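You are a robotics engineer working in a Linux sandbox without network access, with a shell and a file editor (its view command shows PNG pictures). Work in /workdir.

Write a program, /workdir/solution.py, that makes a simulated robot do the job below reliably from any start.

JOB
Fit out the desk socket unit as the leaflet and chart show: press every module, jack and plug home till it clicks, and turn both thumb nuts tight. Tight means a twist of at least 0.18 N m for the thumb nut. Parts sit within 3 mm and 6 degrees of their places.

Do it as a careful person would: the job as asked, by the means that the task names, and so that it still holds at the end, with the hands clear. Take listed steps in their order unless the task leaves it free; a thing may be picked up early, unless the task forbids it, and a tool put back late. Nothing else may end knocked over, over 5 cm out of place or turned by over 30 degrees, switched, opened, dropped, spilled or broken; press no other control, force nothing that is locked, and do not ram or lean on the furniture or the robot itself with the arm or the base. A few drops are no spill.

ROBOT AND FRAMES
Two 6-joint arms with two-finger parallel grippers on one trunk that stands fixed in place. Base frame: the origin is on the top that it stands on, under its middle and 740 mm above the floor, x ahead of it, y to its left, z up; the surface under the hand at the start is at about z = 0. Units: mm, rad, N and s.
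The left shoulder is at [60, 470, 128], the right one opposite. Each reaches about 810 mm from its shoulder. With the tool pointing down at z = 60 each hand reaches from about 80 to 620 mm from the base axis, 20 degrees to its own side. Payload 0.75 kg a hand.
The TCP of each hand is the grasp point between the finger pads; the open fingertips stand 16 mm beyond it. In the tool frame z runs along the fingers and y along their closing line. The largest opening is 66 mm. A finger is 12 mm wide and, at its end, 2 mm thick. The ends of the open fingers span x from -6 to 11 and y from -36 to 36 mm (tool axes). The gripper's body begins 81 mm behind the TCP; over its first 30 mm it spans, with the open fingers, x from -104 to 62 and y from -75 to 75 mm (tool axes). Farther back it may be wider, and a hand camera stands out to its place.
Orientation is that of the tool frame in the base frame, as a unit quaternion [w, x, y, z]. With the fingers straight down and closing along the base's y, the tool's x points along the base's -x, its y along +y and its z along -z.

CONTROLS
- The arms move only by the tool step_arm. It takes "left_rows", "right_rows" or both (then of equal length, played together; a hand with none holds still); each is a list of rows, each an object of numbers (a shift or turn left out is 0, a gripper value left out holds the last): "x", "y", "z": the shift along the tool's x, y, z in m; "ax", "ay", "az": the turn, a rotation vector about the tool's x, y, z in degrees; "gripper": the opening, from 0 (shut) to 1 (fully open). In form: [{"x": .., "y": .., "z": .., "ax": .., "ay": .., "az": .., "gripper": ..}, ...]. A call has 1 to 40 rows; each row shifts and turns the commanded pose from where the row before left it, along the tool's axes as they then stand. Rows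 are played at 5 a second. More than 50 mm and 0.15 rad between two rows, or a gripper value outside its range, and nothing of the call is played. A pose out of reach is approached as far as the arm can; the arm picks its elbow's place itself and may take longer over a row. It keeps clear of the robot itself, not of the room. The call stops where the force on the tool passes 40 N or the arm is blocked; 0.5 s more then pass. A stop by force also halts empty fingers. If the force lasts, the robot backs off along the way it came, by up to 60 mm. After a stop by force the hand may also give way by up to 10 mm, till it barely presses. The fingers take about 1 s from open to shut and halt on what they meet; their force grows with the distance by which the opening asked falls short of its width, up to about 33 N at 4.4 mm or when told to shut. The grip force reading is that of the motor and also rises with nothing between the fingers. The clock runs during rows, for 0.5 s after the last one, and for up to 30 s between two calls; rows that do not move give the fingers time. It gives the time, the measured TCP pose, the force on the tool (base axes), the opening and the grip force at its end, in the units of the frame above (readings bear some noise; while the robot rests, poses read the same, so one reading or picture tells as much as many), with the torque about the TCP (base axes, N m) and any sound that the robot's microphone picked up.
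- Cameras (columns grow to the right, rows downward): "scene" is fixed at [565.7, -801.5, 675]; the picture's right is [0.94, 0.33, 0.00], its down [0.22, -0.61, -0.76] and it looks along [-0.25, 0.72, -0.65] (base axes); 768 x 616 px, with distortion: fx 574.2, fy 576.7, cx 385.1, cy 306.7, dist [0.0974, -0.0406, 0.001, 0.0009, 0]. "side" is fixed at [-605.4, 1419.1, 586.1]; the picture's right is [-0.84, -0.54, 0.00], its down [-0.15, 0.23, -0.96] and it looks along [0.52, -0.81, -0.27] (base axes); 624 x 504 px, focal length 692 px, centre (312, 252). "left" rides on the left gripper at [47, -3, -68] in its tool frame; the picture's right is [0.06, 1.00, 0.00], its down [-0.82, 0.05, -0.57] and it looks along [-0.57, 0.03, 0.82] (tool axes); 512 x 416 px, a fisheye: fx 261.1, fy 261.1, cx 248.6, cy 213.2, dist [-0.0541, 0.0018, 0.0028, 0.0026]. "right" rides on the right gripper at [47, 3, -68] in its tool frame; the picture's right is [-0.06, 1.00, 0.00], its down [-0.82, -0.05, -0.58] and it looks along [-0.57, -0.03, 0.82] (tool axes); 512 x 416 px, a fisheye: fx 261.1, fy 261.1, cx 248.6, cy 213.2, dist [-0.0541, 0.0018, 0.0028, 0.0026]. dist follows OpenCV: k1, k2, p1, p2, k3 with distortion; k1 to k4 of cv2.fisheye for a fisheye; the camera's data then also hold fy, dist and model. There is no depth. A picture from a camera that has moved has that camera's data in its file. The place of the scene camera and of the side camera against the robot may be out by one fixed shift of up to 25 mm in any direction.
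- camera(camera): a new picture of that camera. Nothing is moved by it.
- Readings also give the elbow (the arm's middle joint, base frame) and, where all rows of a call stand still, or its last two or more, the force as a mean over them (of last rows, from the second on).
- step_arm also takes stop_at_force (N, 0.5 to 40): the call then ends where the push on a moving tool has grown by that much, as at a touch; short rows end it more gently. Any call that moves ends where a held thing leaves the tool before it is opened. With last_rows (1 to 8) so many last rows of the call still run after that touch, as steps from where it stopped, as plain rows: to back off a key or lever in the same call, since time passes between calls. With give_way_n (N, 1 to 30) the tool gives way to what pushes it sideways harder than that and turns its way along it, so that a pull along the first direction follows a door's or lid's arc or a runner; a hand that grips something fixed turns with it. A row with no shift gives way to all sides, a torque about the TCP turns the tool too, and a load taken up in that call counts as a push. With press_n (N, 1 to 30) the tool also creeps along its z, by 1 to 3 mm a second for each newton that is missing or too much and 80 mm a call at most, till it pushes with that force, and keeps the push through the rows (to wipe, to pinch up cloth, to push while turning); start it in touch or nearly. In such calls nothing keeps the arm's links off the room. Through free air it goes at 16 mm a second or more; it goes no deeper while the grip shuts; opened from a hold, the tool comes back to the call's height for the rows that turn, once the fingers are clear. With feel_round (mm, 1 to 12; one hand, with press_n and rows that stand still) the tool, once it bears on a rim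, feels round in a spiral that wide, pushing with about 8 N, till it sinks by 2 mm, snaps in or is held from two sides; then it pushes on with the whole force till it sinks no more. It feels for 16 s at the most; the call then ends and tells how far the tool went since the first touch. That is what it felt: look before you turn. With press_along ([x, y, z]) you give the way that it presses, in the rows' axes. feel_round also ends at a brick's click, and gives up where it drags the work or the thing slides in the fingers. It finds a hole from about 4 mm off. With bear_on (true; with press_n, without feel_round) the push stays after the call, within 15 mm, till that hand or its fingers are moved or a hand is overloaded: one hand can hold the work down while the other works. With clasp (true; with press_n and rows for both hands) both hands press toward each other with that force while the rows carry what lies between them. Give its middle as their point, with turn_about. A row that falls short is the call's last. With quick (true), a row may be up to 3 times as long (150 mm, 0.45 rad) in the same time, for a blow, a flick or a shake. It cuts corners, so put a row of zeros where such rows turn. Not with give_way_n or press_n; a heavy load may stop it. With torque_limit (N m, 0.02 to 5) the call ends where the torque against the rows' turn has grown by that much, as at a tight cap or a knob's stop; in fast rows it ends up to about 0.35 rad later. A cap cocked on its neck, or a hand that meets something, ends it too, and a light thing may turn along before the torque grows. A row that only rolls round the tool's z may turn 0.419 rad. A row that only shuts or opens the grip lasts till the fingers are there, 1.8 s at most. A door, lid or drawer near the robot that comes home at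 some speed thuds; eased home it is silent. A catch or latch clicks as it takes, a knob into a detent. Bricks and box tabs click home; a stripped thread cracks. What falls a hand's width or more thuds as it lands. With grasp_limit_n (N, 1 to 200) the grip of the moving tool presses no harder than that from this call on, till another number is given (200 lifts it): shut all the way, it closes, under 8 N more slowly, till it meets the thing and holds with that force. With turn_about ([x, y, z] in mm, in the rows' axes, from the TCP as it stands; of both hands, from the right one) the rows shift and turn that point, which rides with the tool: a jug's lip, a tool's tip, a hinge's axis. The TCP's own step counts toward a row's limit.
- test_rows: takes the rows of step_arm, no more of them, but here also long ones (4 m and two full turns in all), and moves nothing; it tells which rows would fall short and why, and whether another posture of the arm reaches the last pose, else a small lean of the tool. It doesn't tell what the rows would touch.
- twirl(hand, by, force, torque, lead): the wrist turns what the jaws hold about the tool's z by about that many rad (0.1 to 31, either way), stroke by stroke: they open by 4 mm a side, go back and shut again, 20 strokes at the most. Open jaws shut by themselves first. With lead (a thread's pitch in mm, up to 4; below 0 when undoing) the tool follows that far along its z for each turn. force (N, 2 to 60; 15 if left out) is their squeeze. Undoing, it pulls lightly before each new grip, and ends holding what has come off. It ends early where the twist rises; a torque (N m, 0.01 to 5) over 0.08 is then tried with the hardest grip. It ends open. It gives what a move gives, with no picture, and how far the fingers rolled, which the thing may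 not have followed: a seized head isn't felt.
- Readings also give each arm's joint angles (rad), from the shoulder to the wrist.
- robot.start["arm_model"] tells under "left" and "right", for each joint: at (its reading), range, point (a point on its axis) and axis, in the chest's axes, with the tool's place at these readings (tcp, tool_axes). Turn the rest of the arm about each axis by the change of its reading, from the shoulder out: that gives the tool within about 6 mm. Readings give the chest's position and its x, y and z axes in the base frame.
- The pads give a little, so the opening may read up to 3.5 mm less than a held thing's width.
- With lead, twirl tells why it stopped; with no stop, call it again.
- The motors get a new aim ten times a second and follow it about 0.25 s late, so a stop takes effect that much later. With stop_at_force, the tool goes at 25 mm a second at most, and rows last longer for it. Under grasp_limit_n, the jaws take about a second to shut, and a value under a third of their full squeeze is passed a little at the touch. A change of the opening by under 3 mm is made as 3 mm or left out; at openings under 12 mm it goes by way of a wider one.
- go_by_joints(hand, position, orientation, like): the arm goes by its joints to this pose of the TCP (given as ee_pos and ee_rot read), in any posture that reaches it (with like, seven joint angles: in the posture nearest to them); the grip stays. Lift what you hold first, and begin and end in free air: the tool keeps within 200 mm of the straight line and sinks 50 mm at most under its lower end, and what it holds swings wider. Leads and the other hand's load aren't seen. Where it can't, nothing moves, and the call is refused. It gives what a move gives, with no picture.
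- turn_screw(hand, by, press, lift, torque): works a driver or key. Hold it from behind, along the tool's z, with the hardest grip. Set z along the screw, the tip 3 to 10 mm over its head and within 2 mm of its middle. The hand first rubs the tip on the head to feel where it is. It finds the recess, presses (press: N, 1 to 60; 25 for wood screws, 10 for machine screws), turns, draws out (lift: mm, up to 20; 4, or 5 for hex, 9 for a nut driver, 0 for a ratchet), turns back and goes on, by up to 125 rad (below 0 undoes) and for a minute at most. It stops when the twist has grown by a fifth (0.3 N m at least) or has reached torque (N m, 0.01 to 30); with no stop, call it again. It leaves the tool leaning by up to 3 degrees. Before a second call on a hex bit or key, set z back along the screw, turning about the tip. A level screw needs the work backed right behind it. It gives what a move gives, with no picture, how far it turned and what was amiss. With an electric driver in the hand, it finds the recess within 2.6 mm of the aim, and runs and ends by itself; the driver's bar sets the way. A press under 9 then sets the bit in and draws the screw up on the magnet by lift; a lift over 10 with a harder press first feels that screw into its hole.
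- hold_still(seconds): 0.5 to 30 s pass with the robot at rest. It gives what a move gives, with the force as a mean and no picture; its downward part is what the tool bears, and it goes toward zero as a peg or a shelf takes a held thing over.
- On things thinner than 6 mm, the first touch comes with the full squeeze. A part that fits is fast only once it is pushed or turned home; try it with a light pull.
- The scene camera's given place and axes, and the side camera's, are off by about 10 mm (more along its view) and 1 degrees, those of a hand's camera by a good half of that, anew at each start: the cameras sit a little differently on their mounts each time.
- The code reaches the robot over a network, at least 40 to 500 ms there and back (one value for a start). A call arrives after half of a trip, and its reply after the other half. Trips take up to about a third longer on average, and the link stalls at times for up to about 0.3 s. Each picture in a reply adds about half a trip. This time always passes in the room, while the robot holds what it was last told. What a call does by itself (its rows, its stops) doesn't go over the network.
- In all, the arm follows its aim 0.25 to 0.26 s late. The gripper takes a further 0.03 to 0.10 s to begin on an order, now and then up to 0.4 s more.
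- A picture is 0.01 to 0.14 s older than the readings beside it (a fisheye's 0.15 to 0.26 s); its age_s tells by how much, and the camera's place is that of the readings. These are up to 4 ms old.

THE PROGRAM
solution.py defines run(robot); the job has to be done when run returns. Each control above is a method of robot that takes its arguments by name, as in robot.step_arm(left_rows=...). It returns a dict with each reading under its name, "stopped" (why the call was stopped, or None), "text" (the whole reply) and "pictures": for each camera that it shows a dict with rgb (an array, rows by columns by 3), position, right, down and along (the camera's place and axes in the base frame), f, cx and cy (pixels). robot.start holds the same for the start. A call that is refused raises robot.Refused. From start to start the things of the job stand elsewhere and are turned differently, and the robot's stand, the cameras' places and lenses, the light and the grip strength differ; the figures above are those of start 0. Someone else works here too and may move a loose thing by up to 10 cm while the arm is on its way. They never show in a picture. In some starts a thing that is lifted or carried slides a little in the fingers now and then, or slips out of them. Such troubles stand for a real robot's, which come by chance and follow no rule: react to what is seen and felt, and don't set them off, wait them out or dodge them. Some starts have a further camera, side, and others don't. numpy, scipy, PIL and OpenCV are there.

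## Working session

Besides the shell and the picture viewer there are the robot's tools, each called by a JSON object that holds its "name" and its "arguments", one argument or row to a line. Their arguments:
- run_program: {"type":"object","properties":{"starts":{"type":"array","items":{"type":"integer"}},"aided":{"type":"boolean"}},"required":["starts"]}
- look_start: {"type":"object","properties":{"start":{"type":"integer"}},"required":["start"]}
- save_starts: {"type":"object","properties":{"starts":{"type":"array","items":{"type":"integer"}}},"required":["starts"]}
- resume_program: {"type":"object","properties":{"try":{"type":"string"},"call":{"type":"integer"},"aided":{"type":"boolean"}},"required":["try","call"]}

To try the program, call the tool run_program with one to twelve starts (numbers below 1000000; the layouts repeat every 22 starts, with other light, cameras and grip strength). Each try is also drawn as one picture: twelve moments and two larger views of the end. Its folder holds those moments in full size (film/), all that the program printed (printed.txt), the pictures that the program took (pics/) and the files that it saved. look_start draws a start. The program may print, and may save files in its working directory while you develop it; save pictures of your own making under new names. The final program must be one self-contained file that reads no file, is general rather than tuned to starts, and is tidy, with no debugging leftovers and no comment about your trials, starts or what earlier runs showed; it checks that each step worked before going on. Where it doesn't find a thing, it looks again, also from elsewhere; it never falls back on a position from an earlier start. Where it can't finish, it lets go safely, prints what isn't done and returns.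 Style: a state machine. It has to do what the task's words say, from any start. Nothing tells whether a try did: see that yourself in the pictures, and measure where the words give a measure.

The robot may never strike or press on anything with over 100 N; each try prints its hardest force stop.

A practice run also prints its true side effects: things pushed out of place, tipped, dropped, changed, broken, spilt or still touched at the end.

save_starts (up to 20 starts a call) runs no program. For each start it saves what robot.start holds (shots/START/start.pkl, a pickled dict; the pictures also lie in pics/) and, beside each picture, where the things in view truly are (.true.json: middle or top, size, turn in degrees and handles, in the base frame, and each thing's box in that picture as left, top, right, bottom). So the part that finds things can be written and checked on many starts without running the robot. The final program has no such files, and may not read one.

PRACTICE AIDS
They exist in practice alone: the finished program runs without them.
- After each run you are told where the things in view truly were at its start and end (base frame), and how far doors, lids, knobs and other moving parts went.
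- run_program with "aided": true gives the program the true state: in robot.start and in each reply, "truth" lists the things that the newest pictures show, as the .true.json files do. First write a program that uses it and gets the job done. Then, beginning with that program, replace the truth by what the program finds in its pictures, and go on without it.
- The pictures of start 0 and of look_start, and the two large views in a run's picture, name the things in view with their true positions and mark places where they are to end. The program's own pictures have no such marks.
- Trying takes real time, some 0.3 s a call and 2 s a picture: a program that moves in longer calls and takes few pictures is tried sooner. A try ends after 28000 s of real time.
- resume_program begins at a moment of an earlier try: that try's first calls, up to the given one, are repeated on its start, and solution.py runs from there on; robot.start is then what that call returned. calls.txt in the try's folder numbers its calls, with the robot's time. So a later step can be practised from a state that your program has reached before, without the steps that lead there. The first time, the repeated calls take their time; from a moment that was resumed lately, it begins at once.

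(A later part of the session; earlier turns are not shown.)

{"name": "run_program", "arguments": {
  "starts": [1,5,12,13,14,15,16,17,18,19,20,21],
  "aided": true
}}

```text
start 1: the program ran to its end; ended at 2758 s after 1090 calls; force stops 0; side effects: none; picture: runs/034_start1/film.png
truly, at the start (base frame, mm): top frame middle [445.0, -15.0, 17.0], turned -90.0 degrees; switch module middle [256.0, -467.0, 24.0], turned -109.0 degrees; socket module middle [293.0, 339.0, 21.0], turned 134.0 degrees; socket module middle [353.0, -508.0, 21.0], turned -53.0 degrees; charging module middle [428.0, 439.0, 21.0], turned 77.0 degrees; jack carrier middle [276.0, -346.0, 21.0], turned -108.0 degrees; jack carrier middle [327.0, 461.0, 21.0], turned 166.0 degrees; blank module middle [423.0, 232.0, 21.0], turned -6.0 degrees; network jack middle [178.0, 63.0, 9.0], turned 136.0 degrees; video jack middle [277.0, -36.0, 9.0], turned 76.0 degrees; network jack middle [273.0, 150.0, 9.0], turned 83.0 degrees; audio jack middle [118.0, 223.0, 9.0], turned -25.0 degrees; memory stick middle [235.0, 5.0, 40.0], turned -90.0 degrees; receiver dongle middle [347.0, -101.0, 8.0], turned 92.0 degrees; video dongle middle [235.0, -95.0, 50.0], turned -90.0 degrees; phone charger middle [432.0, -380.0, 12.0], turned 113.0 degrees
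truly, at the end (base frame, mm): top frame middle [345.0, -14.0, 43.0], turned -90.0 degrees; switch module middle [345.0, 129.0, 32.0], turned 90.0 degrees; socket module middle [345.0, 81.0, 29.0], turned -90.0 degrees; socket module middle [345.0, 33.0, 29.0], turned -90.0 degrees; charging module middle [345.0, -15.0, 29.0], turned -90.0 degrees; jack carrier middle [345.0, -63.0, 29.0], turned -90.0 degrees; jack carrier middle [345.0, -111.0, 29.0], turned -90.0 degrees; blank module middle [345.0, -159.0, 29.0], turned 90.0 degrees; network jack middle [356.0, -111.0, 47.0], turned -91.0 degrees; video jack middle [357.0, -63.0, 47.0], turned -90.0 degrees; network jack middle [334.0, -111.0, 47.0], turned 90.0 degrees; audio jack middle [334.0, -63.0, 47.0], turned -90.0 degrees; memory stick middle [357.0, -16.0, 66.0], turned 90.0 degrees; receiver dongle middle [333.0, -15.0, 57.0], turned 90.0 degrees; video dongle middle [356.0, -63.0, 87.0], turned 90.0 degrees; phone charger middle [345.0, 81.0, 63.0], turned 90.0 degrees
Every part has clicked home and both thumb nuts are tight.

start 5: the program ran to its end; ended at 2727 s after 1154 calls; force stops 0; side effects: none; picture: runs/034_start5/film.png
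truly, at the start (base frame, mm): top frame middle [395.0, 35.0, 17.0], turned -90.0 degrees; switch module middle [107.0, -59.0, 24.0], turned -38.0 degrees; socket module middle [13.0, 163.0, 21.0], turned 82.0 degrees; socket module middle [409.0, -355.0, 21.0], turned -34.0 degrees; charging module middle [395.0, 394.0, 21.0], turned 170.0 degrees; jack carrier middle [119.0, -283.0, 21.0], turned 68.0 degrees; jack carrier middle [293.0, 310.0, 21.0], turned -118.0 degrees; blank module middle [388.0, 300.0, 21.0], turned 1.0 degrees; network jack middle [442.0, 82.0, 9.0], turned 88.0 degrees; video jack middle [52.0, 67.0, 9.0], turned 55.0 degrees; network jack middle [120.0, 168.0, 9.0], turned 24.0 degrees; audio jack middle [286.0, 78.0, 13.0], turned -178.0 degrees; memory stick middle [185.0, 55.0, 40.0], turned -90.0 degrees; receiver dongle middle [159.0, 338.0, 4.0], turned 138.0 degrees; video dongle middle [185.0, -45.0, 50.0], turned -90.0 degrees; phone charger middle [344.0, -300.0, 12.0], turned -179.0 degrees
truly, at the end (base frame, mm): top frame middle [296.0, 36.0, 43.0], turned -90.0 degrees; switch module middle [295.0, 179.0, 32.0], turned -90.0 degrees; socket module middle [295.0, 131.0, 29.0], turned -90.0 degrees; socket module middle [295.0, 83.0, 29.0], turned 90.0 degrees; charging module middle [295.0, 35.0, 29.0], turned -90.0 degrees; jack carrier middle [295.0, -13.0, 29.0], turned -90.0 degrees; jack carrier middle [295.0, -61.0, 29.0], turned -90.0 degrees; blank module middle [295.0, -109.0, 29.0], turned 90.0 degrees; network jack middle [307.0, -61.0, 47.0], turned 90.0 degrees; video jack middle [307.0, -13.0, 47.0], turned -90.0 degrees; network jack middle [284.0, -61.0, 47.0], turned 90.0 degrees; audio jack middle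 [284.0, -13.0, 47.0], turned 90.0 degrees; memory stick middle [306.0, 36.0, 66.0], turned 90.0 degrees; receiver dongle middle [283.0, 35.0, 57.0], turned -90.0 degrees; video dongle middle [306.0, -13.0, 87.0], turned 89.0 degrees; phone charger middle [295.0, 131.0, 63.0], turned 90.0 degrees
Every part has clicked home and both thumb nuts are tight.

start 12: the program ran to its end; ended at 3116 s after 1221 calls; force stops 0; side effects: none; picture: runs/034_start12/film.png
truly, at the start (base frame, mm): top frame middle [445.0, -15.0, 17.0], turned -90.0 degrees; switch module middle [85.0, -245.0, 24.0], turned 37.0 degrees; socket module middle [247.0, 336.0, 21.0], turned 155.0 degrees; socket module middle [226.0, -381.0, 21.0], turned -103.0 degrees; charging module middle [386.0, 340.0, 21.0], turned -156.0 degrees; jack carrier middle [371.0, -366.0, 21.0], turned -102.0 degrees; jack carrier middle [134.0, 214.0, 21.0], turned 94.0 degrees; blank module middle [456.0, 427.0, 21.0], turned 16.0 degrees; network jack middle [198.0, 93.0, 9.0], turned -28.0 degrees; video jack middle [140.0, 87.0, 9.0], turned -169.0 degrees; network jack middle [379.0, 250.0, 9.0], turned -50.0 degrees; audio jack middle [305.0, 184.0, 9.0], turned -9.0 degrees; memory stick middle [235.0, 5.0, 40.0], turned -90.0 degrees; receiver dongle middle [330.0, -247.0, 5.0], turned -42.0 degrees; video dongle middle [235.0, -95.0, 50.0], turned -90.0 degrees; phone charger middle [126.0, -73.0, 12.0], turned 123.0 degrees
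truly, at the end (base frame, mm): top frame middle [345.0, -15.0, 43.0], turned -90.0 degrees; switch module middle [345.0, 129.0, 32.0], turned 90.0 degrees; socket module middle [345.0, 81.0, 29.0], turned 90.0 degrees; socket module middle [345.0, 33.0, 29.0], turned 90.0 degrees; charging module middle [345.0, -15.0, 29.0], turned -90.0 degrees; jack carrier middle [345.0, -63.0, 29.0], turned -90.0 degrees; jack carrier middle [345.0, -111.0, 29.0], turned -90.0 degrees; blank module middle [345.0, -159.0, 29.0], turned 90.0 degrees; network jack middle [356.0, -111.0, 47.0], turned -90.0 degrees; video jack middle [357.0, -63.0, 47.0], turned 90.0 degrees; network jack middle [334.0, -111.0, 47.0], turned -91.0 degrees; audio jack middle [334.0, -63.0, 47.0], turned 90.0 degrees; memory stick middle [356.0, -15.0, 66.0], turned 90.0 degrees; receiver dongle middle [334.0, -15.0, 57.0], turned -89.0 degrees; video dongle middle [356.0, -63.0, 87.0], turned -91.0 degrees; phone charger middle [345.0, 81.0, 63.0], turned 90.0 degrees
Every part has clicked home and both thumb nuts are tight.

start 13: the program ran to its end; ended at 2374 s after 1036 calls; force stops 0; side effects: none; picture: runs/034_start13/film.png
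truly, at the start (base frame, mm): top frame middle [445.0, -15.0, 17.0], turned -90.0 degrees; switch module middle [422.0, -379.0, 24.0], turned -48.0 degrees; socket module middle [396.0, 249.0, 21.0], turned -48.0 degrees; socket module middle [315.0, -316.0, 21.0], turned -137.0 degrees; charging module middle [42.0, 163.0, 21.0], turned -129.0 degrees; jack carrier middle [151.0, -194.0, 21.0], turned -169.0 degrees; jack carrier middle [236.0, 313.0, 21.0], turned -165.0 degrees; blank module middle [378.0, 457.0, 21.0], turned 36.0 degrees; network jack middle [249.0, 374.0, 9.0], turned 134.0 degrees; video jack middle [420.0, 338.0, 9.0], turned -65.0 degrees; network jack middle [159.0, -107.0, 9.0], turned -145.0 degrees; audio jack middle [299.0, 141.0, 9.0], turned 9.0 degrees; memory stick middle [235.0, 5.0, 40.0], turned -90.0 degrees; receiver dongle middle [372.0, -242.0, 4.0], turned -6.0 degrees; video dongle middle [235.0, -95.0, 50.0], turned -90.0 degrees; phone charger middle [85.0, -87.0, 12.0], turned 139.0 degrees
truly, at the end (base frame, mm): top frame middle [345.0, -15.0, 43.0], turned -90.0 degrees; switch module middle [345.0, 129.0, 32.0], turned 90.0 degrees; socket module middle [345.0, 81.0, 29.0], turned -90.0 degrees; socket module middle [345.0, 33.0, 29.0], turned 90.0 degrees; charging module middle [345.0, -15.0, 29.0], turned -90.0 degrees; jack carrier middle [345.0, -63.0, 29.0], turned -90.0 degrees; jack carrier middle [345.0, -111.0, 29.0], turned -90.0 degrees; blank module middle [345.0, -159.0, 29.0], turned 90.0 degrees; network jack middle [356.0, -111.0, 47.0], turned -90.0 degrees; video jack middle [357.0, -63.0, 47.0], turned 89.0 degrees; network jack middle [334.0, -111.0, 47.0], turned 89.0 degrees; audio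 jack middle [334.0, -63.0, 47.0], turned 90.0 degrees; memory stick middle [357.0, -15.0, 66.0], turned 90.0 degrees; receiver dongle middle [333.0, -15.0, 57.0], turned -90.0 degrees; video dongle middle [355.0, -63.0, 87.0], turned -92.0 degrees; phone charger middle [345.0, 81.0, 63.0], turned 90.0 degrees
Every part has clicked home and both thumb nuts are tight.

start 14: the program ran to its end; ended at 2927 s after 1152 calls; force stops 0; side effects: none; picture: runs/034_start14/film.png
truly, at the start (base frame, mm): top frame middle [445.0, -15.0, 17.0], turned -90.0 degrees; switch module middle [303.0, -496.0, 24.0], turned -64.0 degrees; socket module middle [391.0, 333.0, 21.0], turned -116.0 degrees; socket module middle [93.0, -290.0, 21.0], turned 73.0 degrees; charging module middle [71.0, 181.0, 21.0], turned -129.0 degrees; jack carrier middle [483.0, -293.0, 21.0], turned -91.0 degrees; jack carrier middle [315.0, 279.0, 21.0], turned -6.0 degrees; blank module middle [261.0, 375.0, 21.0], turned 128.0 degrees; network jack middle [457.0, 275.0, 9.0], turned 54.0 degrees; video jack middle [509.0, 62.0, 9.0], turned -89.0 degrees; network jack middle [146.0, 205.0, 9.0], turned 157.0 degrees; audio jack middle [298.0, 29.0, 9.0], turned -83.0 degrees; memory stick middle [235.0, 5.0, 40.0], turned -90.0 degrees; receiver dongle middle [174.0, -269.0, 4.0], turned 97.0 degrees; video dongle middle [235.0, -95.0, 50.0], turned -90.0 degrees; phone charger middle [172.0, -131.0, 12.0], turned -7.0 degrees
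truly, at the end (base frame, mm): top frame middle [345.0, -15.0, 43.0], turned -90.0 degrees; switch module middle [345.0, 129.0, 32.0], turned -90.0 degrees; socket module middle [345.0, 81.0, 29.0], turned 90.0 degrees; socket module middle [345.0, 33.0, 29.0], turned 90.0 degrees; charging module middle [345.0, -15.0, 29.0], turned -90.0 degrees; jack carrier middle [345.0, -63.0, 29.0], turned -90.0 degrees; jack carrier middle [345.0, -111.0, 29.0], turned -90.0 degrees; blank module middle [345.0, -159.0, 29.0], turned -90.0 degrees; network jack middle [357.0, -111.0, 47.0], turned 90.0 degrees; video jack middle [357.0, -63.0, 47.0], turned 90.0 degrees; network jack middle [334.0, -111.0, 47.0], turned -90.0 degrees; audio jack middle [334.0, -63.0, 47.0], turned -90.0 degrees; memory stick middle [356.0, -14.0, 66.0], turned -91.0 degrees; receiver dongle middle [333.0, -15.0, 57.0], turned 90.0 degrees; video dongle middle [357.0, -63.0, 87.0], turned -90.0 degrees; phone charger middle [345.0, 82.0, 63.0], turned -90.0 degrees
Every part has clicked home and both thumb nuts are tight.

start 15: the program ran to its end; ended at 3149 s after 1260 calls; force stops 0; side effects: none; picture: runs/034_start15/film.png
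truly, at the start (base frame, mm): top frame middle [445.0, -65.0, 17.0], turned -90.0 degrees; switch module middle [193.0, -541.0, 24.0], turned -16.0 degrees; socket module middle [99.0, 16.0, 21.0], turned -129.0 degrees; socket module middle [301.0, -392.0, 21.0], turned -8.0 degrees; charging module middle [415.0, 252.0, 21.0], turned 61.0 degrees; jack carrier middle [401.0, -373.0, 21.0], turned -2.0 degrees; jack carrier middle [300.0, 185.0, 21.0], turned -33.0 degrees; blank module middle [296.0, 267.0, 21.0], turned 120.0 degrees; network jack middle [289.0, 343.0, 9.0], turned -149.0 degrees; video jack middle [430.0, 190.0, 9.0], turned 45.0 degrees; network jack middle [170.0, 92.0, 9.0], turned 28.0 degrees; audio jack middle [391.0, 60.0, 9.0], turned -172.0 degrees; memory stick middle [235.0, -45.0, 40.0], turned -90.0 degrees; receiver dongle middle [395.0, -218.0, 4.0], turned 1.0 degrees; video dongle middle [235.0, -145.0, 50.0], turned -90.0 degrees; phone charger middle [314.0, -505.0, 12.0], turned -62.0 degrees
truly, at the end (base frame, mm): top frame middle [345.0, -65.0, 43.0], turned -90.0 degrees; switch module middle [345.0, 79.0, 32.0], turned 90.0 degrees; socket module middle [345.0, 31.0, 29.0], turned 90.0 degrees; socket module middle [345.0, -17.0, 29.0], turned 90.0 degrees; charging module middle [345.0, -65.0, 29.0], turned -90.0 degrees; jack carrier middle [345.0, -113.0, 29.0], turned -91.0 degrees; jack carrier middle [345.0, -161.0, 29.0], turned -90.0 degrees; blank module middle [345.0, -209.0, 29.0], turned -180.0 degrees; network jack middle [357.0, -161.0, 47.0], turned -90.0 degrees; video jack middle [357.0, -113.0, 47.0], turned 89.0 degrees; network jack middle [334.0, -161.0, 47.0], turned -90.0 degrees; audio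 jack middle [334.0, -113.0, 47.0], turned 90.0 degrees; memory stick middle [357.0, -65.0, 66.0], turned -90.0 degrees; receiver dongle middle [334.0, -65.0, 57.0], turned 90.0 degrees; video dongle middle [356.0, -113.0, 87.0], turned -91.0 degrees; phone charger middle [345.0, 31.0, 63.0], turned -90.0 degrees
Every part has clicked home and both thumb nuts are tight.

start 16: the program ran to its end; ended at 2746 s after 1252 calls; force stops 0; side effects: none; picture: runs/034_start16/film.png
truly, at the start (base frame, mm): top frame middle [395.0, 35.0, 17.0], turned -90.0 degrees; switch module middle [45.0, -121.0, 24.0], turned 76.0 degrees; socket module middle [262.0, 481.0, 21.0], turned 140.0 degrees; socket module middle [131.0, -287.0, 21.0], turned -150.0 degrees; charging module middle [248.0, 359.0, 21.0], turned 19.0 degrees; jack carrier middle [235.0, -350.0, 21.0], turned -178.0 degrees; jack carrier middle [360.0, 410.0, 21.0], turned -120.0 degrees; blank module middle [72.0, 304.0, 21.0], turned -164.0 degrees; network jack middle [108.0, 97.0, 9.0], turned 156.0 degrees; video jack middle [251.0, 287.0, 9.0], turned -83.0 degrees; network jack middle [106.0, 14.0, 9.0], turned 112.0 degrees; audio jack middle [315.0, 301.0, 9.0], turned -167.0 degrees; memory stick middle [185.0, 55.0, 40.0], turned -90.0 degrees; receiver dongle middle [152.0, 188.0, 4.0], turned 21.0 degrees; video dongle middle [185.0, -45.0, 50.0], turned -90.0 degrees; phone charger middle [242.0, 25.0, 12.0], turned 173.0 degrees
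truly, at the end (base frame, mm): top frame middle [295.0, 35.0, 43.0], turned -90.0 degrees; switch module middle [295.0, 179.0, 32.0], turned 90.0 degrees; socket module middle [295.0, 131.0, 29.0], turned 90.0 degrees; socket module middle [295.0, 83.0, 29.0], turned 90.0 degrees; charging module middle [295.0, 35.0, 29.0], turned -90.0 degrees; jack carrier middle [295.0, -13.0, 29.0], turned -90.0 degrees; jack carrier middle [295.0, -61.0, 29.0], turned -90.0 degrees; blank module middle [295.0, -109.0, 29.0], turned 90.0 degrees; network jack middle [307.0, -61.0, 47.0], turned 91.0 degrees; video jack middle [307.0, -13.0, 47.0], turned -90.0 degrees; network jack middle [284.0, -61.0, 47.0], turned 90.0 degrees; audio jack middle [284.0, -13.0, 47.0], turned -90.0 degrees; memory stick middle [306.0, 35.0, 66.0], turned 91.0 degrees; receiver dongle middle [283.0, 35.0, 57.0], turned -90.0 degrees; video dongle middle [306.0, -13.0, 87.0], turned -90.0 degrees; phone charger middle [295.0, 131.0, 63.0], turned -90.0 degrees
Every part has clicked home and both thumb nuts are tight.

start 17: the program ran to its end; ended at 3043 s after 1371 calls; force stops 0; side effects: none; picture: runs/034_start17/film.png
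truly, at the start (base frame, mm): top frame middle [445.0, -15.0, 17.0], turned -90.0 degrees; switch module middle [125.0, 46.0, 24.0], turned 24.0 degrees; socket module middle [217.0, 429.0, 21.0], turned -175.0 degrees; socket module middle [34.0, -98.0, 21.0], turned 20.0 degrees; charging module middle [406.0, 245.0, 21.0], turned -68.0 degrees; jack carrier middle [272.0, -454.0, 21.0], turned -138.0 degrees; jack carrier middle [146.0, 147.0, 21.0], turned -154.0 degrees; blank module middle [426.0, 325.0, 21.0], turned 155.0 degrees; network jack middle [156.0, 260.0, 9.0], turned -138.0 degrees; video jack middle [389.0, 175.0, 9.0], turned -7.0 degrees; network jack middle [76.0, 256.0, 9.0], turned -78.0 degrees; audio jack middle [279.0, 244.0, 9.0], turned 30.0 degrees; memory stick middle [235.0, 5.0, 40.0], turned -90.0 degrees; receiver dongle middle [268.0, -7.0, 4.0], turned 34.0 degrees; video dongle middle [235.0, -95.0, 50.0], turned -90.0 degrees; phone charger middle [281.0, -80.0, 12.0], turned 179.0 degrees
truly, at the end (base frame, mm): top frame middle [345.0, -15.0, 43.0], turned -90.0 degrees; switch module middle [345.0, 129.0, 32.0], turned -90.0 degrees; socket module middle [345.0, 81.0, 29.0], turned -90.0 degrees; socket module middle [345.0, 33.0, 29.0], turned -90.0 degrees; charging module middle [345.0, -15.0, 29.0], turned -90.0 degrees; jack carrier middle [345.0, -63.0, 29.0], turned -90.0 degrees; jack carrier middle [345.0, -111.0, 29.0], turned -90.0 degrees; blank module middle [345.0, -159.0, 29.0], turned 0.0 degrees; network jack middle [356.0, -111.0, 47.0], turned -90.0 degrees; video jack middle [356.0, -63.0, 47.0], turned -90.0 degrees; network jack middle [334.0, -111.0, 47.0], turned 90.0 degrees; audio jack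 middle [334.0, -63.0, 47.0], turned 90.0 degrees; memory stick middle [356.0, -16.0, 66.0], turned 90.0 degrees; receiver dongle middle [333.0, -15.0, 57.0], turned -90.0 degrees; video dongle middle [244.0, -95.0, 50.0], turned -90.0 degrees; phone charger middle [345.0, 81.0, 63.0], turned -90.0 degrees
Not done: video dongle

start 18: the program ran to its end; ended at 2764 s after 1218 calls; force stops 0; side effects: none; picture: runs/034_start18/film.png
truly, at the start (base frame, mm): top frame middle [445.0, -15.0, 17.0], turned -90.0 degrees; switch module middle [379.0, -412.0, 24.0], turned -62.0 degrees; socket module middle [226.0, 316.0, 21.0], turned -4.0 degrees; socket module middle [499.0, -315.0, 21.0], turned -79.0 degrees; charging module middle [330.0, 282.0, 21.0], turned 44.0 degrees; jack carrier middle [135.0, -189.0, 21.0], turned 105.0 degrees; jack carrier middle [169.0, 43.0, 21.0], turned -131.0 degrees; blank module middle [433.0, 291.0, 21.0], turned 56.0 degrees; network jack middle [150.0, -94.0, 9.0], turned 102.0 degrees; video jack middle [387.0, 174.0, 9.0], turned 6.0 degrees; network jack middle [152.0, 264.0, 9.0], turned 93.0 degrees; audio jack middle [318.0, -238.0, 9.0], turned -100.0 degrees; memory stick middle [235.0, 5.0, 40.0], turned -90.0 degrees; receiver dongle middle [286.0, -3.0, 4.0], turned 57.0 degrees; video dongle middle [235.0, -95.0, 50.0], turned -90.0 degrees; phone charger middle [282.0, -350.0, 12.0], turned -107.0 degrees
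truly, at the end (base frame, mm): top frame middle [345.0, -15.0, 43.0], turned -90.0 degrees; switch module middle [345.0, 129.0, 32.0], turned -90.0 degrees; socket module middle [345.0, 81.0, 29.0], turned -90.0 degrees; socket module middle [345.0, 33.0, 29.0], turned -90.0 degrees; charging module middle [345.0, -15.0, 29.0], turned -90.0 degrees; jack carrier middle [345.0, -63.0, 29.0], turned -90.0 degrees; jack carrier middle [345.0, -111.0, 29.0], turned -90.0 degrees; blank module middle [345.0, -159.0, 29.0], turned -90.0 degrees; network jack middle [357.0, -111.0, 47.0], turned 90.0 degrees; video jack middle [357.0, -63.0, 47.0], turned -90.0 degrees; network jack middle [334.0, -111.0, 47.0], turned -90.0 degrees; audio jack middle [334.0, -63.0, 47.0], turned 90.0 degrees; memory stick middle [356.0, -15.0, 66.0], turned -89.0 degrees; receiver dongle middle [334.0, -14.0, 57.0], turned -89.0 degrees; video dongle middle [356.0, -63.0, 87.0], turned 90.0 degrees; phone charger middle [345.0, 81.0, 63.0], turned 90.0 degrees
Every part has clicked home and both thumb nuts are tight.

start 19: the program ran to its end; ended at 3853 s after 1437 calls; force stops 0; side effects: none; picture: runs/034_start19/film.png
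truly, at the start (base frame, mm): top frame middle [445.0, -15.0, 17.0], turned -90.0 degrees; switch module middle [209.0, -433.0, 24.0], turned -150.0 degrees; socket module middle [112.0, 60.0, 21.0], turned -110.0 degrees; socket module middle [361.0, -364.0, 21.0], turned -87.0 degrees; charging module middle [181.0, 192.0, 21.0], turned -82.0 degrees; jack carrier middle [300.0, -436.0, 21.0], turned 149.0 degrees; jack carrier middle [273.0, 282.0, 21.0], turned 101.0 degrees; blank module middle [401.0, 363.0, 21.0], turned 19.0 degrees; network jack middle [275.0, -10.0, 9.0], turned 63.0 degrees; video jack middle [171.0, 320.0, 9.0], turned -15.0 degrees; network jack middle [158.0, -106.0, 9.0], turned 161.0 degrees; audio jack middle [268.0, 350.0, 9.0], turned 22.0 degrees; memory stick middle [235.0, 5.0, 40.0], turned -90.0 degrees; receiver dongle middle [488.0, -248.0, 4.0], turned -63.0 degrees; video dongle middle [235.0, -95.0, 50.0], turned -90.0 degrees; phone charger middle [193.0, 96.0, 12.0], turned -9.0 degrees
truly, at the end (base frame, mm): top frame middle [345.0, -15.0, 43.0], turned -90.0 degrees; switch module middle [345.0, 129.0, 32.0], turned 90.0 degrees; socket module middle [345.0, 81.0, 29.0], turned 180.0 degrees; socket module middle [345.0, 33.0, 29.0], turned 90.0 degrees; charging module middle [345.0, -15.0, 29.0], turned -90.0 degrees; jack carrier middle [345.0, -63.0, 29.0], turned -90.0 degrees; jack carrier middle [345.0, -111.0, 29.0], turned -90.0 degrees; blank module middle [345.0, -159.0, 29.0], turned 91.0 degrees; network jack middle [356.0, -111.0, 47.0], turned -90.0 degrees; video jack middle [356.0, -63.0, 47.0], turned -90.0 degrees; network jack middle [334.0, -111.0, 47.0], turned -90.0 degrees; audio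 jack middle [333.0, -63.0, 47.0], turned 90.0 degrees; memory stick middle [235.0, 4.0, 40.0], turned -91.0 degrees; receiver dongle middle [488.0, -248.0, 4.0], turned -63.0 degrees; video dongle middle [235.0, -95.0, 50.0], turned -90.0 degrees; phone charger middle [344.0, 90.0, 82.0], turned 92.0 degrees
Not done: charger, receiver, memory stick, video dongle

start 20: the program ran to its end; ended at 2359 s after 1076 calls; force stops 0; side effects: none; picture: runs/034_start20/film.png
truly, at the start (base frame, mm): top frame middle [445.0, -15.0, 17.0], turned -90.0 degrees; switch module middle [275.0, -150.0, 24.0], turned 86.0 degrees; socket module middle [156.0, 203.0, 21.0], turned -164.0 degrees; socket module middle [386.0, -274.0, 21.0], turned 25.0 degrees; charging module middle [381.0, 309.0, 21.0], turned -80.0 degrees; jack carrier middle [303.0, -466.0, 21.0], turned 144.0 degrees; jack carrier middle [481.0, 265.0, 21.0], turned 23.0 degrees; blank module middle [417.0, 385.0, 21.0], turned 126.0 degrees; network jack middle [266.0, 402.0, 9.0], turned -39.0 degrees; video jack middle [203.0, -11.0, 9.0], turned 155.0 degrees; network jack middle [266.0, 94.0, 9.0], turned 147.0 degrees; audio jack middle [277.0, 257.0, 9.0], turned 112.0 degrees; memory stick middle [235.0, 5.0, 40.0], turned -90.0 degrees; receiver dongle middle [161.0, 3.0, 4.0], turned -131.0 degrees; video dongle middle [235.0, -95.0, 50.0], turned -90.0 degrees; phone charger middle [139.0, 83.0, 12.0], turned -60.0 degrees
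truly, at the end (base frame, mm): top frame middle [345.0, -15.0, 43.0], turned -90.0 degrees; switch module middle [345.0, 129.0, 32.0], turned 90.0 degrees; socket module middle [345.0, 81.0, 29.0], turned 90.0 degrees; socket module middle [345.0, 33.0, 29.0], turned -90.0 degrees; charging module middle [345.0, -15.0, 29.0], turned -90.0 degrees; jack carrier middle [345.0, -63.0, 29.0], turned -90.0 degrees; jack carrier middle [345.0, -111.0, 29.0], turned -90.0 degrees; blank module middle [345.0, -159.0, 29.0], turned 90.0 degrees; network jack middle [356.0, -111.0, 47.0], turned -91.0 degrees; video jack middle [357.0, -63.0, 47.0], turned 90.0 degrees; network jack middle [334.0, -111.0, 47.0], turned -90.0 degrees; audio jack middle [334.0, -63.0, 47.0], turned 90.0 degrees; memory stick middle [356.0, -15.0, 66.0], turned 91.0 degrees; receiver dongle middle [334.0, -15.0, 57.0], turned -91.0 degrees; video dongle middle [356.0, -63.0, 87.0], turned -91.0 degrees; phone charger middle [345.0, 82.0, 63.0], turned 90.0 degrees
Every part has clicked home and both thumb nuts are tight.

start 21: the program ran to its end; ended at 2738 s after 1192 calls; force stops 0; side effects: none; picture: runs/034_start21/film.png
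truly, at the start (base frame, mm): top frame middle [395.0, 35.0, 17.0], turned -90.0 degrees; switch module middle [246.0, -412.0, 24.0], turned -90.0 degrees; socket module middle [88.0, 319.0, 21.0], turned 54.0 degrees; socket module middle [7.0, -305.0, 21.0], turned 167.0 degrees; charging module middle [320.0, 339.0, 21.0], turned -39.0 degrees; jack carrier middle [104.0, -169.0, 21.0], turned -171.0 degrees; jack carrier middle [192.0, 398.0, 21.0], turned -110.0 degrees; blank module middle [276.0, 414.0, 21.0], turned 2.0 degrees; network jack middle [284.0, 271.0, 9.0], turned -105.0 degrees; video jack middle [192.0, 323.0, 9.0], turned 159.0 degrees; network jack middle [122.0, -84.0, 9.0], turned -98.0 degrees; audio jack middle [323.0, 254.0, 9.0], turned 111.0 degrees; memory stick middle [185.0, 55.0, 40.0], turned -90.0 degrees; receiver dongle middle [130.0, 113.0, 4.0], turned -98.0 degrees; video dongle middle [185.0, -45.0, 50.0], turned -90.0 degrees; phone charger middle [352.0, -317.0, 12.0], turned -102.0 degrees
truly, at the end (base frame, mm): top frame middle [296.0, 35.0, 43.0], turned -90.0 degrees; switch module middle [295.0, 179.0, 32.0], turned 90.0 degrees; socket module middle [295.0, 131.0, 29.0], turned 90.0 degrees; socket module middle [295.0, 83.0, 29.0], turned 90.0 degrees; charging module middle [295.0, 35.0, 29.0], turned -90.0 degrees; jack carrier middle [295.0, -13.0, 29.0], turned -90.0 degrees; jack carrier middle [295.0, -61.0, 29.0], turned -90.0 degrees; blank module middle [295.0, -109.0, 29.0], turned 90.0 degrees; network jack middle [307.0, -61.0, 47.0], turned 90.0 degrees; video jack middle [307.0, -13.0, 47.0], turned 90.0 degrees; network jack middle [284.0, -61.0, 47.0], turned 90.0 degrees; audio jack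 middle [284.0, -13.0, 47.0], turned -90.0 degrees; memory stick middle [308.0, 36.0, 67.0], turned 90.0 degrees; receiver dongle middle [284.0, 35.0, 57.0], turned -91.0 degrees; video dongle middle [306.0, -13.0, 87.0], turned 91.0 degrees; phone charger middle [295.0, 131.0, 63.0], turned 90.0 degrees
Every part has clicked home and both thumb nuts are tight.
```

```bash
cd /workdir; cat exp/sm.py | head -40; for s in 1 5 12 13 14 15 16 17 18 19 20 21; do echo "== $s"; awk '/^[0-9]+ [0-9]+ [0-9]+ [A-Z_]+ /{st=$4; th=$5" "$6" "$7} /TROUBLE/{print $1,$2,prev,$5,$6,$7,$8,$9,$10,$11,$12,$13} !/TROUBLE/{prev=st" "th}' runs/034_start$s/log.txt | cut -c1-110 | head -30; done
```

```text
import sys,glob,re,collections
for run in sorted(glob.glob('/workdir/runs/'+sys.argv[1]+'*'),key=lambda r:int(r.split('start')[-1])):
    L=open(run+'/log.txt').read().split('\n'); thing=None; tr=collections.Counter(); first={}; ins=collections.Counter()
    for l in L:
        w=l.split(' ',3)
        if len(w)<4: continue
        m=re.match(r'([A-Z_]+) (.*)',w[3])
        if m and m[1] in('TROUBLE','REFUSED'): k=(thing,m[2][:32]); tr[k]+=1; first.setdefault(k,w[0])
        elif m:
            thing=m[2].replace(' jack','').replace(' module','').replace(' thumb','')
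            if m[1] in('INSERT','PRESS','SEEK','SET_DOWN','HAND_OVER'): ins[thing,m[1][:3]]+=1
    print(run.split('/')[-1],L[-2].split(' ')[:3],'many:',' '.join('%s/%s%d'%(*k,n) for k,n in ins.items() if n>2))
    for k,n in tr.items(): print('    ',first[k],k[0],':',k[1],'x%d'%n if n>1 else '')
== 1
697 1748 TAKE left thumb nut it is no longer there    
849 2124 TAKE safety plug  the fingers did not shut on it as they
882 2203 HAND_OVER safety plug  the fingers did not shut on it as they
== 5
900 2115 TAKE right thumb nut it is no longer there    
== 12
241 617 INSERT switch   a thing left the fingers    
249 640 APPROACH switch   it is no longer there    
257 660 PRESS switch   it is not in its seat   
266 686 APPROACH switch   it is no longer there    
994 2492 TAKE charger   the fingers were held up    
1064 2709 INSERT charger   it does not go in    
== 13
276 638 INSERT switch   it does not go in    
886 1992 TAKE charger   the fingers did not shut on it as they
== 14
948 2296 INSERT charger   it does not go in    
1057 2632 INSERT receiver   it does not go in    
== 15
69 189 APPROACH white socket  it is no longer there    
295 770 INSERT switch   it does not go in    
439 1137 INSERT black carrier  it does not go in    
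448 1162 INSERT black carrier  a thing left the fingers    
477 1258 APPROACH black carrier  it is no longer there    
490 1298 PRESS black carrier  it is not in its seat   
668 1732 INSERT memory stick  it does not go in    
1097 2734 TAKE charger   a thing left the fingers    
1111 2764 TAKE charger   a thing left the fingers    
1173 2922 SET_DOWN receiver   a thing left the fingers    
== 16
92 203 TAKE blank module  it is no longer there    
144 349 INSERT blank module  it does not go in    
212 531 INSERT black carrier  it does not go in    
390 918 TAKE orange jack  the fingers did not shut on it as they
693 1544 INSERT memory stick  it does not go in    
== 17
71 174 REFUSED go_by_joints it found a move was cut short: out of reach 
79 186 TAKE red socket  a move was cut short: out of reach 
88 206 TAKE red socket  a move was cut short: out of reach 
96 218 TAKE red socket  a move was cut short: out of reach 
105 240 REFUSED go_by_joints it found a move was cut short: out of reach 
1079 2458 TAKE video dongle  it is no longer there    
1097 2505 TAKE video dongle  the fingers did not shut on it as they
1107 2526 TAKE video dongle  the fingers did not shut on it as they
1116 2540 TAKE video dongle  the fingers did not shut on it as they
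1126 2556 TAKE video dongle  the fingers did not shut on it as they
1135 2575 TAKE video dongle  the fingers did not shut on it as they
1144 2590 TAKE video dongle  the fingers did not shut on it as they
1154 2611 TAKE video dongle  the fingers did not shut on it as they
1164 2627 TAKE video dongle  the fingers did not shut on it as they
1174 2650 TAKE video dongle  the fingers did not shut on it as they
1183 2666 TAKE video dongle  the fingers did not shut on it as they
1193 2682 TAKE video dongle  the fingers did not shut on it as they
1202 2702 TAKE video dongle  the fingers did not shut on it as they
1211 2718 TAKE video dongle  the fingers did not shut on it as they
1220 2734 TAKE video dongle  the fingers did not shut on it as they
1229 2749 TAKE video dongle  the fingers did not shut on it as they
1240 2773 TAKE video dongle  the fingers did not shut on it as they
1250 2795 TAKE video dongle  the fingers did not shut on it as they
1259 2811 TAKE video dongle  the fingers did not shut on it as they
1268 2831 TAKE video dongle  the fingers did not shut on it as they
1278 2848 TAKE video dongle  the fingers did not shut on it as they
1288 2869 TAKE video dongle  the fingers did not shut on it as they
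1298 2891 TAKE video dongle  the fingers did not shut on it as they
1309 2914 TAKE video dongle  the fingers did not shut on it as they
1319 2936 TAKE video dongle  the fingers did not shut on it as they
== 18
184 408 APPROACH red socket  it is no longer there    
271 629 INSERT switch   it does not go in    
351 829 INSERT yellow jack  it does not go in    
== 19
73 169 TAKE white socket  a thing left the fingers    
500 1215 INSERT charging module  it does not go in    
648 1566 TAKE_FRAME top frame  the frame is no longer there   
666 1615 TAKE_FRAME top frame  the frame is no longer there   
925 2269 INSERT charger   it does not go in    
957 2372 INSERT charger   it does not go in    
1028 2590 INSERT charger   it does not go in    
1089 2758 INSERT charger   it does not go in    
1106 2825 INSERT charger   it does not go in    
1136 2926 INSERT charger   it does not go in    
1163 2998 INSERT charger   it does not go in    
1193 3098 INSERT charger   it does not go in    
1224 3191 INSERT charger   it does not go in    
1256 3295 INSERT charger   it does not go in    
1291 3416 INSERT charger   it does not go in    
1374 3678 INSERT charger   it does not go in    
1420 3820 SEEK charger   a move was cut short: out of reach 
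1426 3829 TAKE charger   a move was cut short: out of reach 
1430 3837 APPROACH charger   a move was cut short: out of reach 
1434 3845 APPROACH charger   a move was cut short: out of reach 
== 20
== 21
209 503 APPROACH white carrier  a move was cut short: out of reach 
213 514 APPROACH white carrier  a move was cut short: out of reach 
217 521 APPROACH white carrier  a move was cut short: out of reach 
221 532 APPROACH white carrier  a move was cut short: out of reach 
244 576 TAKE white carrier  the fingers were held up    
1169 2674 INSERT video dongle  it does not go in    
```

```bash
cd /workdir && cat lg; W=150 ./lg 034_start17 1066 1110; W=150 ./lg 034_start17 66 110
```

```text
#!/bin/bash
# lg RUN from to : compact log
grep -v "  off " /workdir/runs/$1*/log.txt | awk -v a=${2:-0} -v b=${3:-99999} '$1+0>=a && $1+0<=b' | grep -v -E "${4:-APPROACH|CHOOSE|DECIDE|reached|TAKE |place 0|host 0| cal }" | sed 's/the \(left\|right\) tool went since the first touch://; s/stopped in row [0-9]* (\(left\|right\) hand)://; s/it sank and bears again, or is held from two sides/sank/' | awk '{$2="";$3="";print}' | cut -c1-${W:-130}
1066   TEXT heard: snap
1066   push 10 91.7 [3.9 5.4 12.2]
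1070   touch 2 0.80 [2.4 4.8 2.5]
1071   touch 3 0.95 [2.3 2.9 5.0]
1071   proud 0.95
1073   INSPECT memory stick
1074   seated 0.70 0.45 [0.7 -0.6 5.5 0.4 0.9 -0.0]
1075   pick 0.2 right site 27.0 28 open 44.0 tilt 0 skew 0 [230.1 -95.0 49.6]
1077   lying 0.51 0.21 [-0.3 -0.5 0.0 -0.1 0.2 0.7]
1077   pick 0.2 right site 27.0 28 open 44.0 tilt 0 skew 0 [230.0 -95.5 49.6]
1079   lying 0.42 0.33 [2.6 -1.2 -0.0 -0.1 0.0 -0.5]
1079   TROUBLE it is no longer there
1079   RECOVER video dongle
1081   SEEK video dongle
1081   seek 0 ((video dongle, 0.00, None))
1083   seek 1 ((video dongle, 0.00, None))
1085   seek 2 ((video dongle, 0.68, [241.0 104.0 60.0]))
1089   seek 4 ((video dongle, 0.73, [234.0 201.0 37.0]))
1089   pick 3.9 left site 27.0 28 open 44.0 tilt 3 skew 0 [234.2 200.8 36.9]
1092   lying 0.69 0.48 [-0.7 -6.7 0.0 0.0 -0.0 -1.0]
1092   pick 3.6 left site 27.0 28 open 44.0 tilt 3 skew 0 [232.9 194.1 36.9]
1094   lying 0.61 0.34 [-0.3 1.4 -0.1 0.1 -0.1 0.4]
1096   shut 0.0 28 [0.9 -0.6 -0.6]
1097   TROUBLE the fingers did not shut on it as they should
1097   RECOVER video dongle
1099   pick 4.0 left site 27.0 28 open 44.0 tilt 3 skew 0 [232.8 195.6 36.8]
1101   lying 0.71 0.45 [0.5 0.3 0.0 -0.1 -0.0 -1.3]
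1101   pick 3.6 left site 27.0 28 open 44.0 tilt 3 skew 0 [232.6 195.8 36.8]
1103   lying 0.69 0.34 [-1.8 -3.1 -0.1 -0.1 0.1 2.2]
1106   shut 0.0 28 [-0.7 0.1 0.2]
1107   TROUBLE the fingers did not shut on it as they should
1107   RECOVER video dongle
1109   pick 4.6 left site 52.0 28 open 44.0 tilt 3 skew 0 [232.1 192.7 36.8]
67   lying 0.89 0.77 [-0.5 -0.6 -0.5 -0.1 -0.2 0.6]
67   pick 11.9 right site 38.5 46.8 open 66.0 tilt 45 skew 14 [29.2 -96.8 20.0]
69   lying 0.83 0.70 [-0.3 -0.2 -0.1 -0.0 0.2 -0.1]
70   TEXT right hand out of reach, approached as far as the arm can: row 6 (row 6: the arm would meet the robot's body; short by 5.0 mm and 0.017 rad)
71   REFUSED go_by_joints it found no way there; nothing moved
71   TROUBLE a move was cut short: out of reach
71   RECOVER red socket
73   pick 13.3 right site 38.5 46.8 open 66.0 tilt 45 skew 14 [29.0 -97.0 19.9]
75   lying 0.91 0.82 [-0.0 0.1 -0.2 0.1 -0.1 -0.0]
75   pick 13.4 right site 38.5 46.8 open 66.0 tilt 45 skew 14 [28.9 -97.0 19.7]
77   lying 0.80 0.67 [-0.0 0.2 0.1 0.1 0.2 -0.3]
78   TEXT right hand out of reach, approached as far as the arm can: row 3 (row 3: the arm would meet the robot's body; short by 4.0 mm and 0.0 rad)
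79   TROUBLE a move was cut short: out of reach
79   RECOVER red socket
81   pick 13.9 right site 38.5 46.8 open 66.0 tilt 45 skew 14 [29.0 -96.8 19.8]
84   lying 0.82 0.64 [0.0 0.6 0.1 -0.2 0.2 0.2]
84   pick 13.6 right site 38.5 46.8 open 66.0 tilt 45 skew 14 [29.1 -96.1 19.9]
86   lying 0.82 0.68 [0.1 -0.1 -0.1 0.0 -0.3 -0.3]
87   TEXT right hand out of reach, approached as far as the arm can: row 4 (row 4: the arm would meet the robot's body; short by 4.0 mm and 0.0 rad)
88   TROUBLE a move was cut short: out of reach
88   RECOVER red socket
90   pick 15.1 right site 38.5 46.8 open 66.0 tilt 45 skew 14 [29.1 -96.2 19.8]
92   lying 0.81 0.64 [0.3 0.2 0.1 -0.1 0.1 0.3]
92   pick 15.1 right site 38.5 46.8 open 66.0 tilt 45 skew 14 [29.4 -96.0 19.9]
94   lying 0.80 0.65 [-0.0 0.0 -0.2 0.1 -0.2 -0.3]
95   TEXT right hand out of reach, approached as far as the arm can: row 4 (row 4: the arm would meet the robot's body; short by 4.0 mm and 0.0 rad)
96   TROUBLE a move was cut short: out of reach
96   RECOVER red socket
98   pick 15.3 right site 38.5 46.8 open 66.0 tilt 45 skew 14 [29.4 -96.0 19.7]
101   lying 0.90 0.80 [-0.3 -0.8 0.1 0.1 -0.2 0.4]
101   pick 14.9 right site 38.5 46.8 open 66.0 tilt 45 skew 14 [29.0 -96.8 19.7]
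103   lying 0.83 0.73 [-0.5 0.0 0.2 -0.1 0.2 -0.1]
104   TEXT right hand out of reach, approached as far as the arm can: row 6 (row 6: the arm would meet the robot's body; short by 6.0 mm and 0.017 rad
105   REFUSED go_by_joints it found no way there; nothing moved
105   TROUBLE a move was cut short: out of reach
105   RECOVER red socket
107   pick 15.5 right site 38.5 46.8 open 66.0 tilt 45 skew 28 [28.6 -96.8 19.9]
109   lying 0.87 0.75 [0.8 0.3 -0.1 -0.2 0.1 -0.1]
109   pick 15.3 right site 38.5 46.8 open 66.0 tilt 45 skew 28 [29.4 -96.4 19.8]
```

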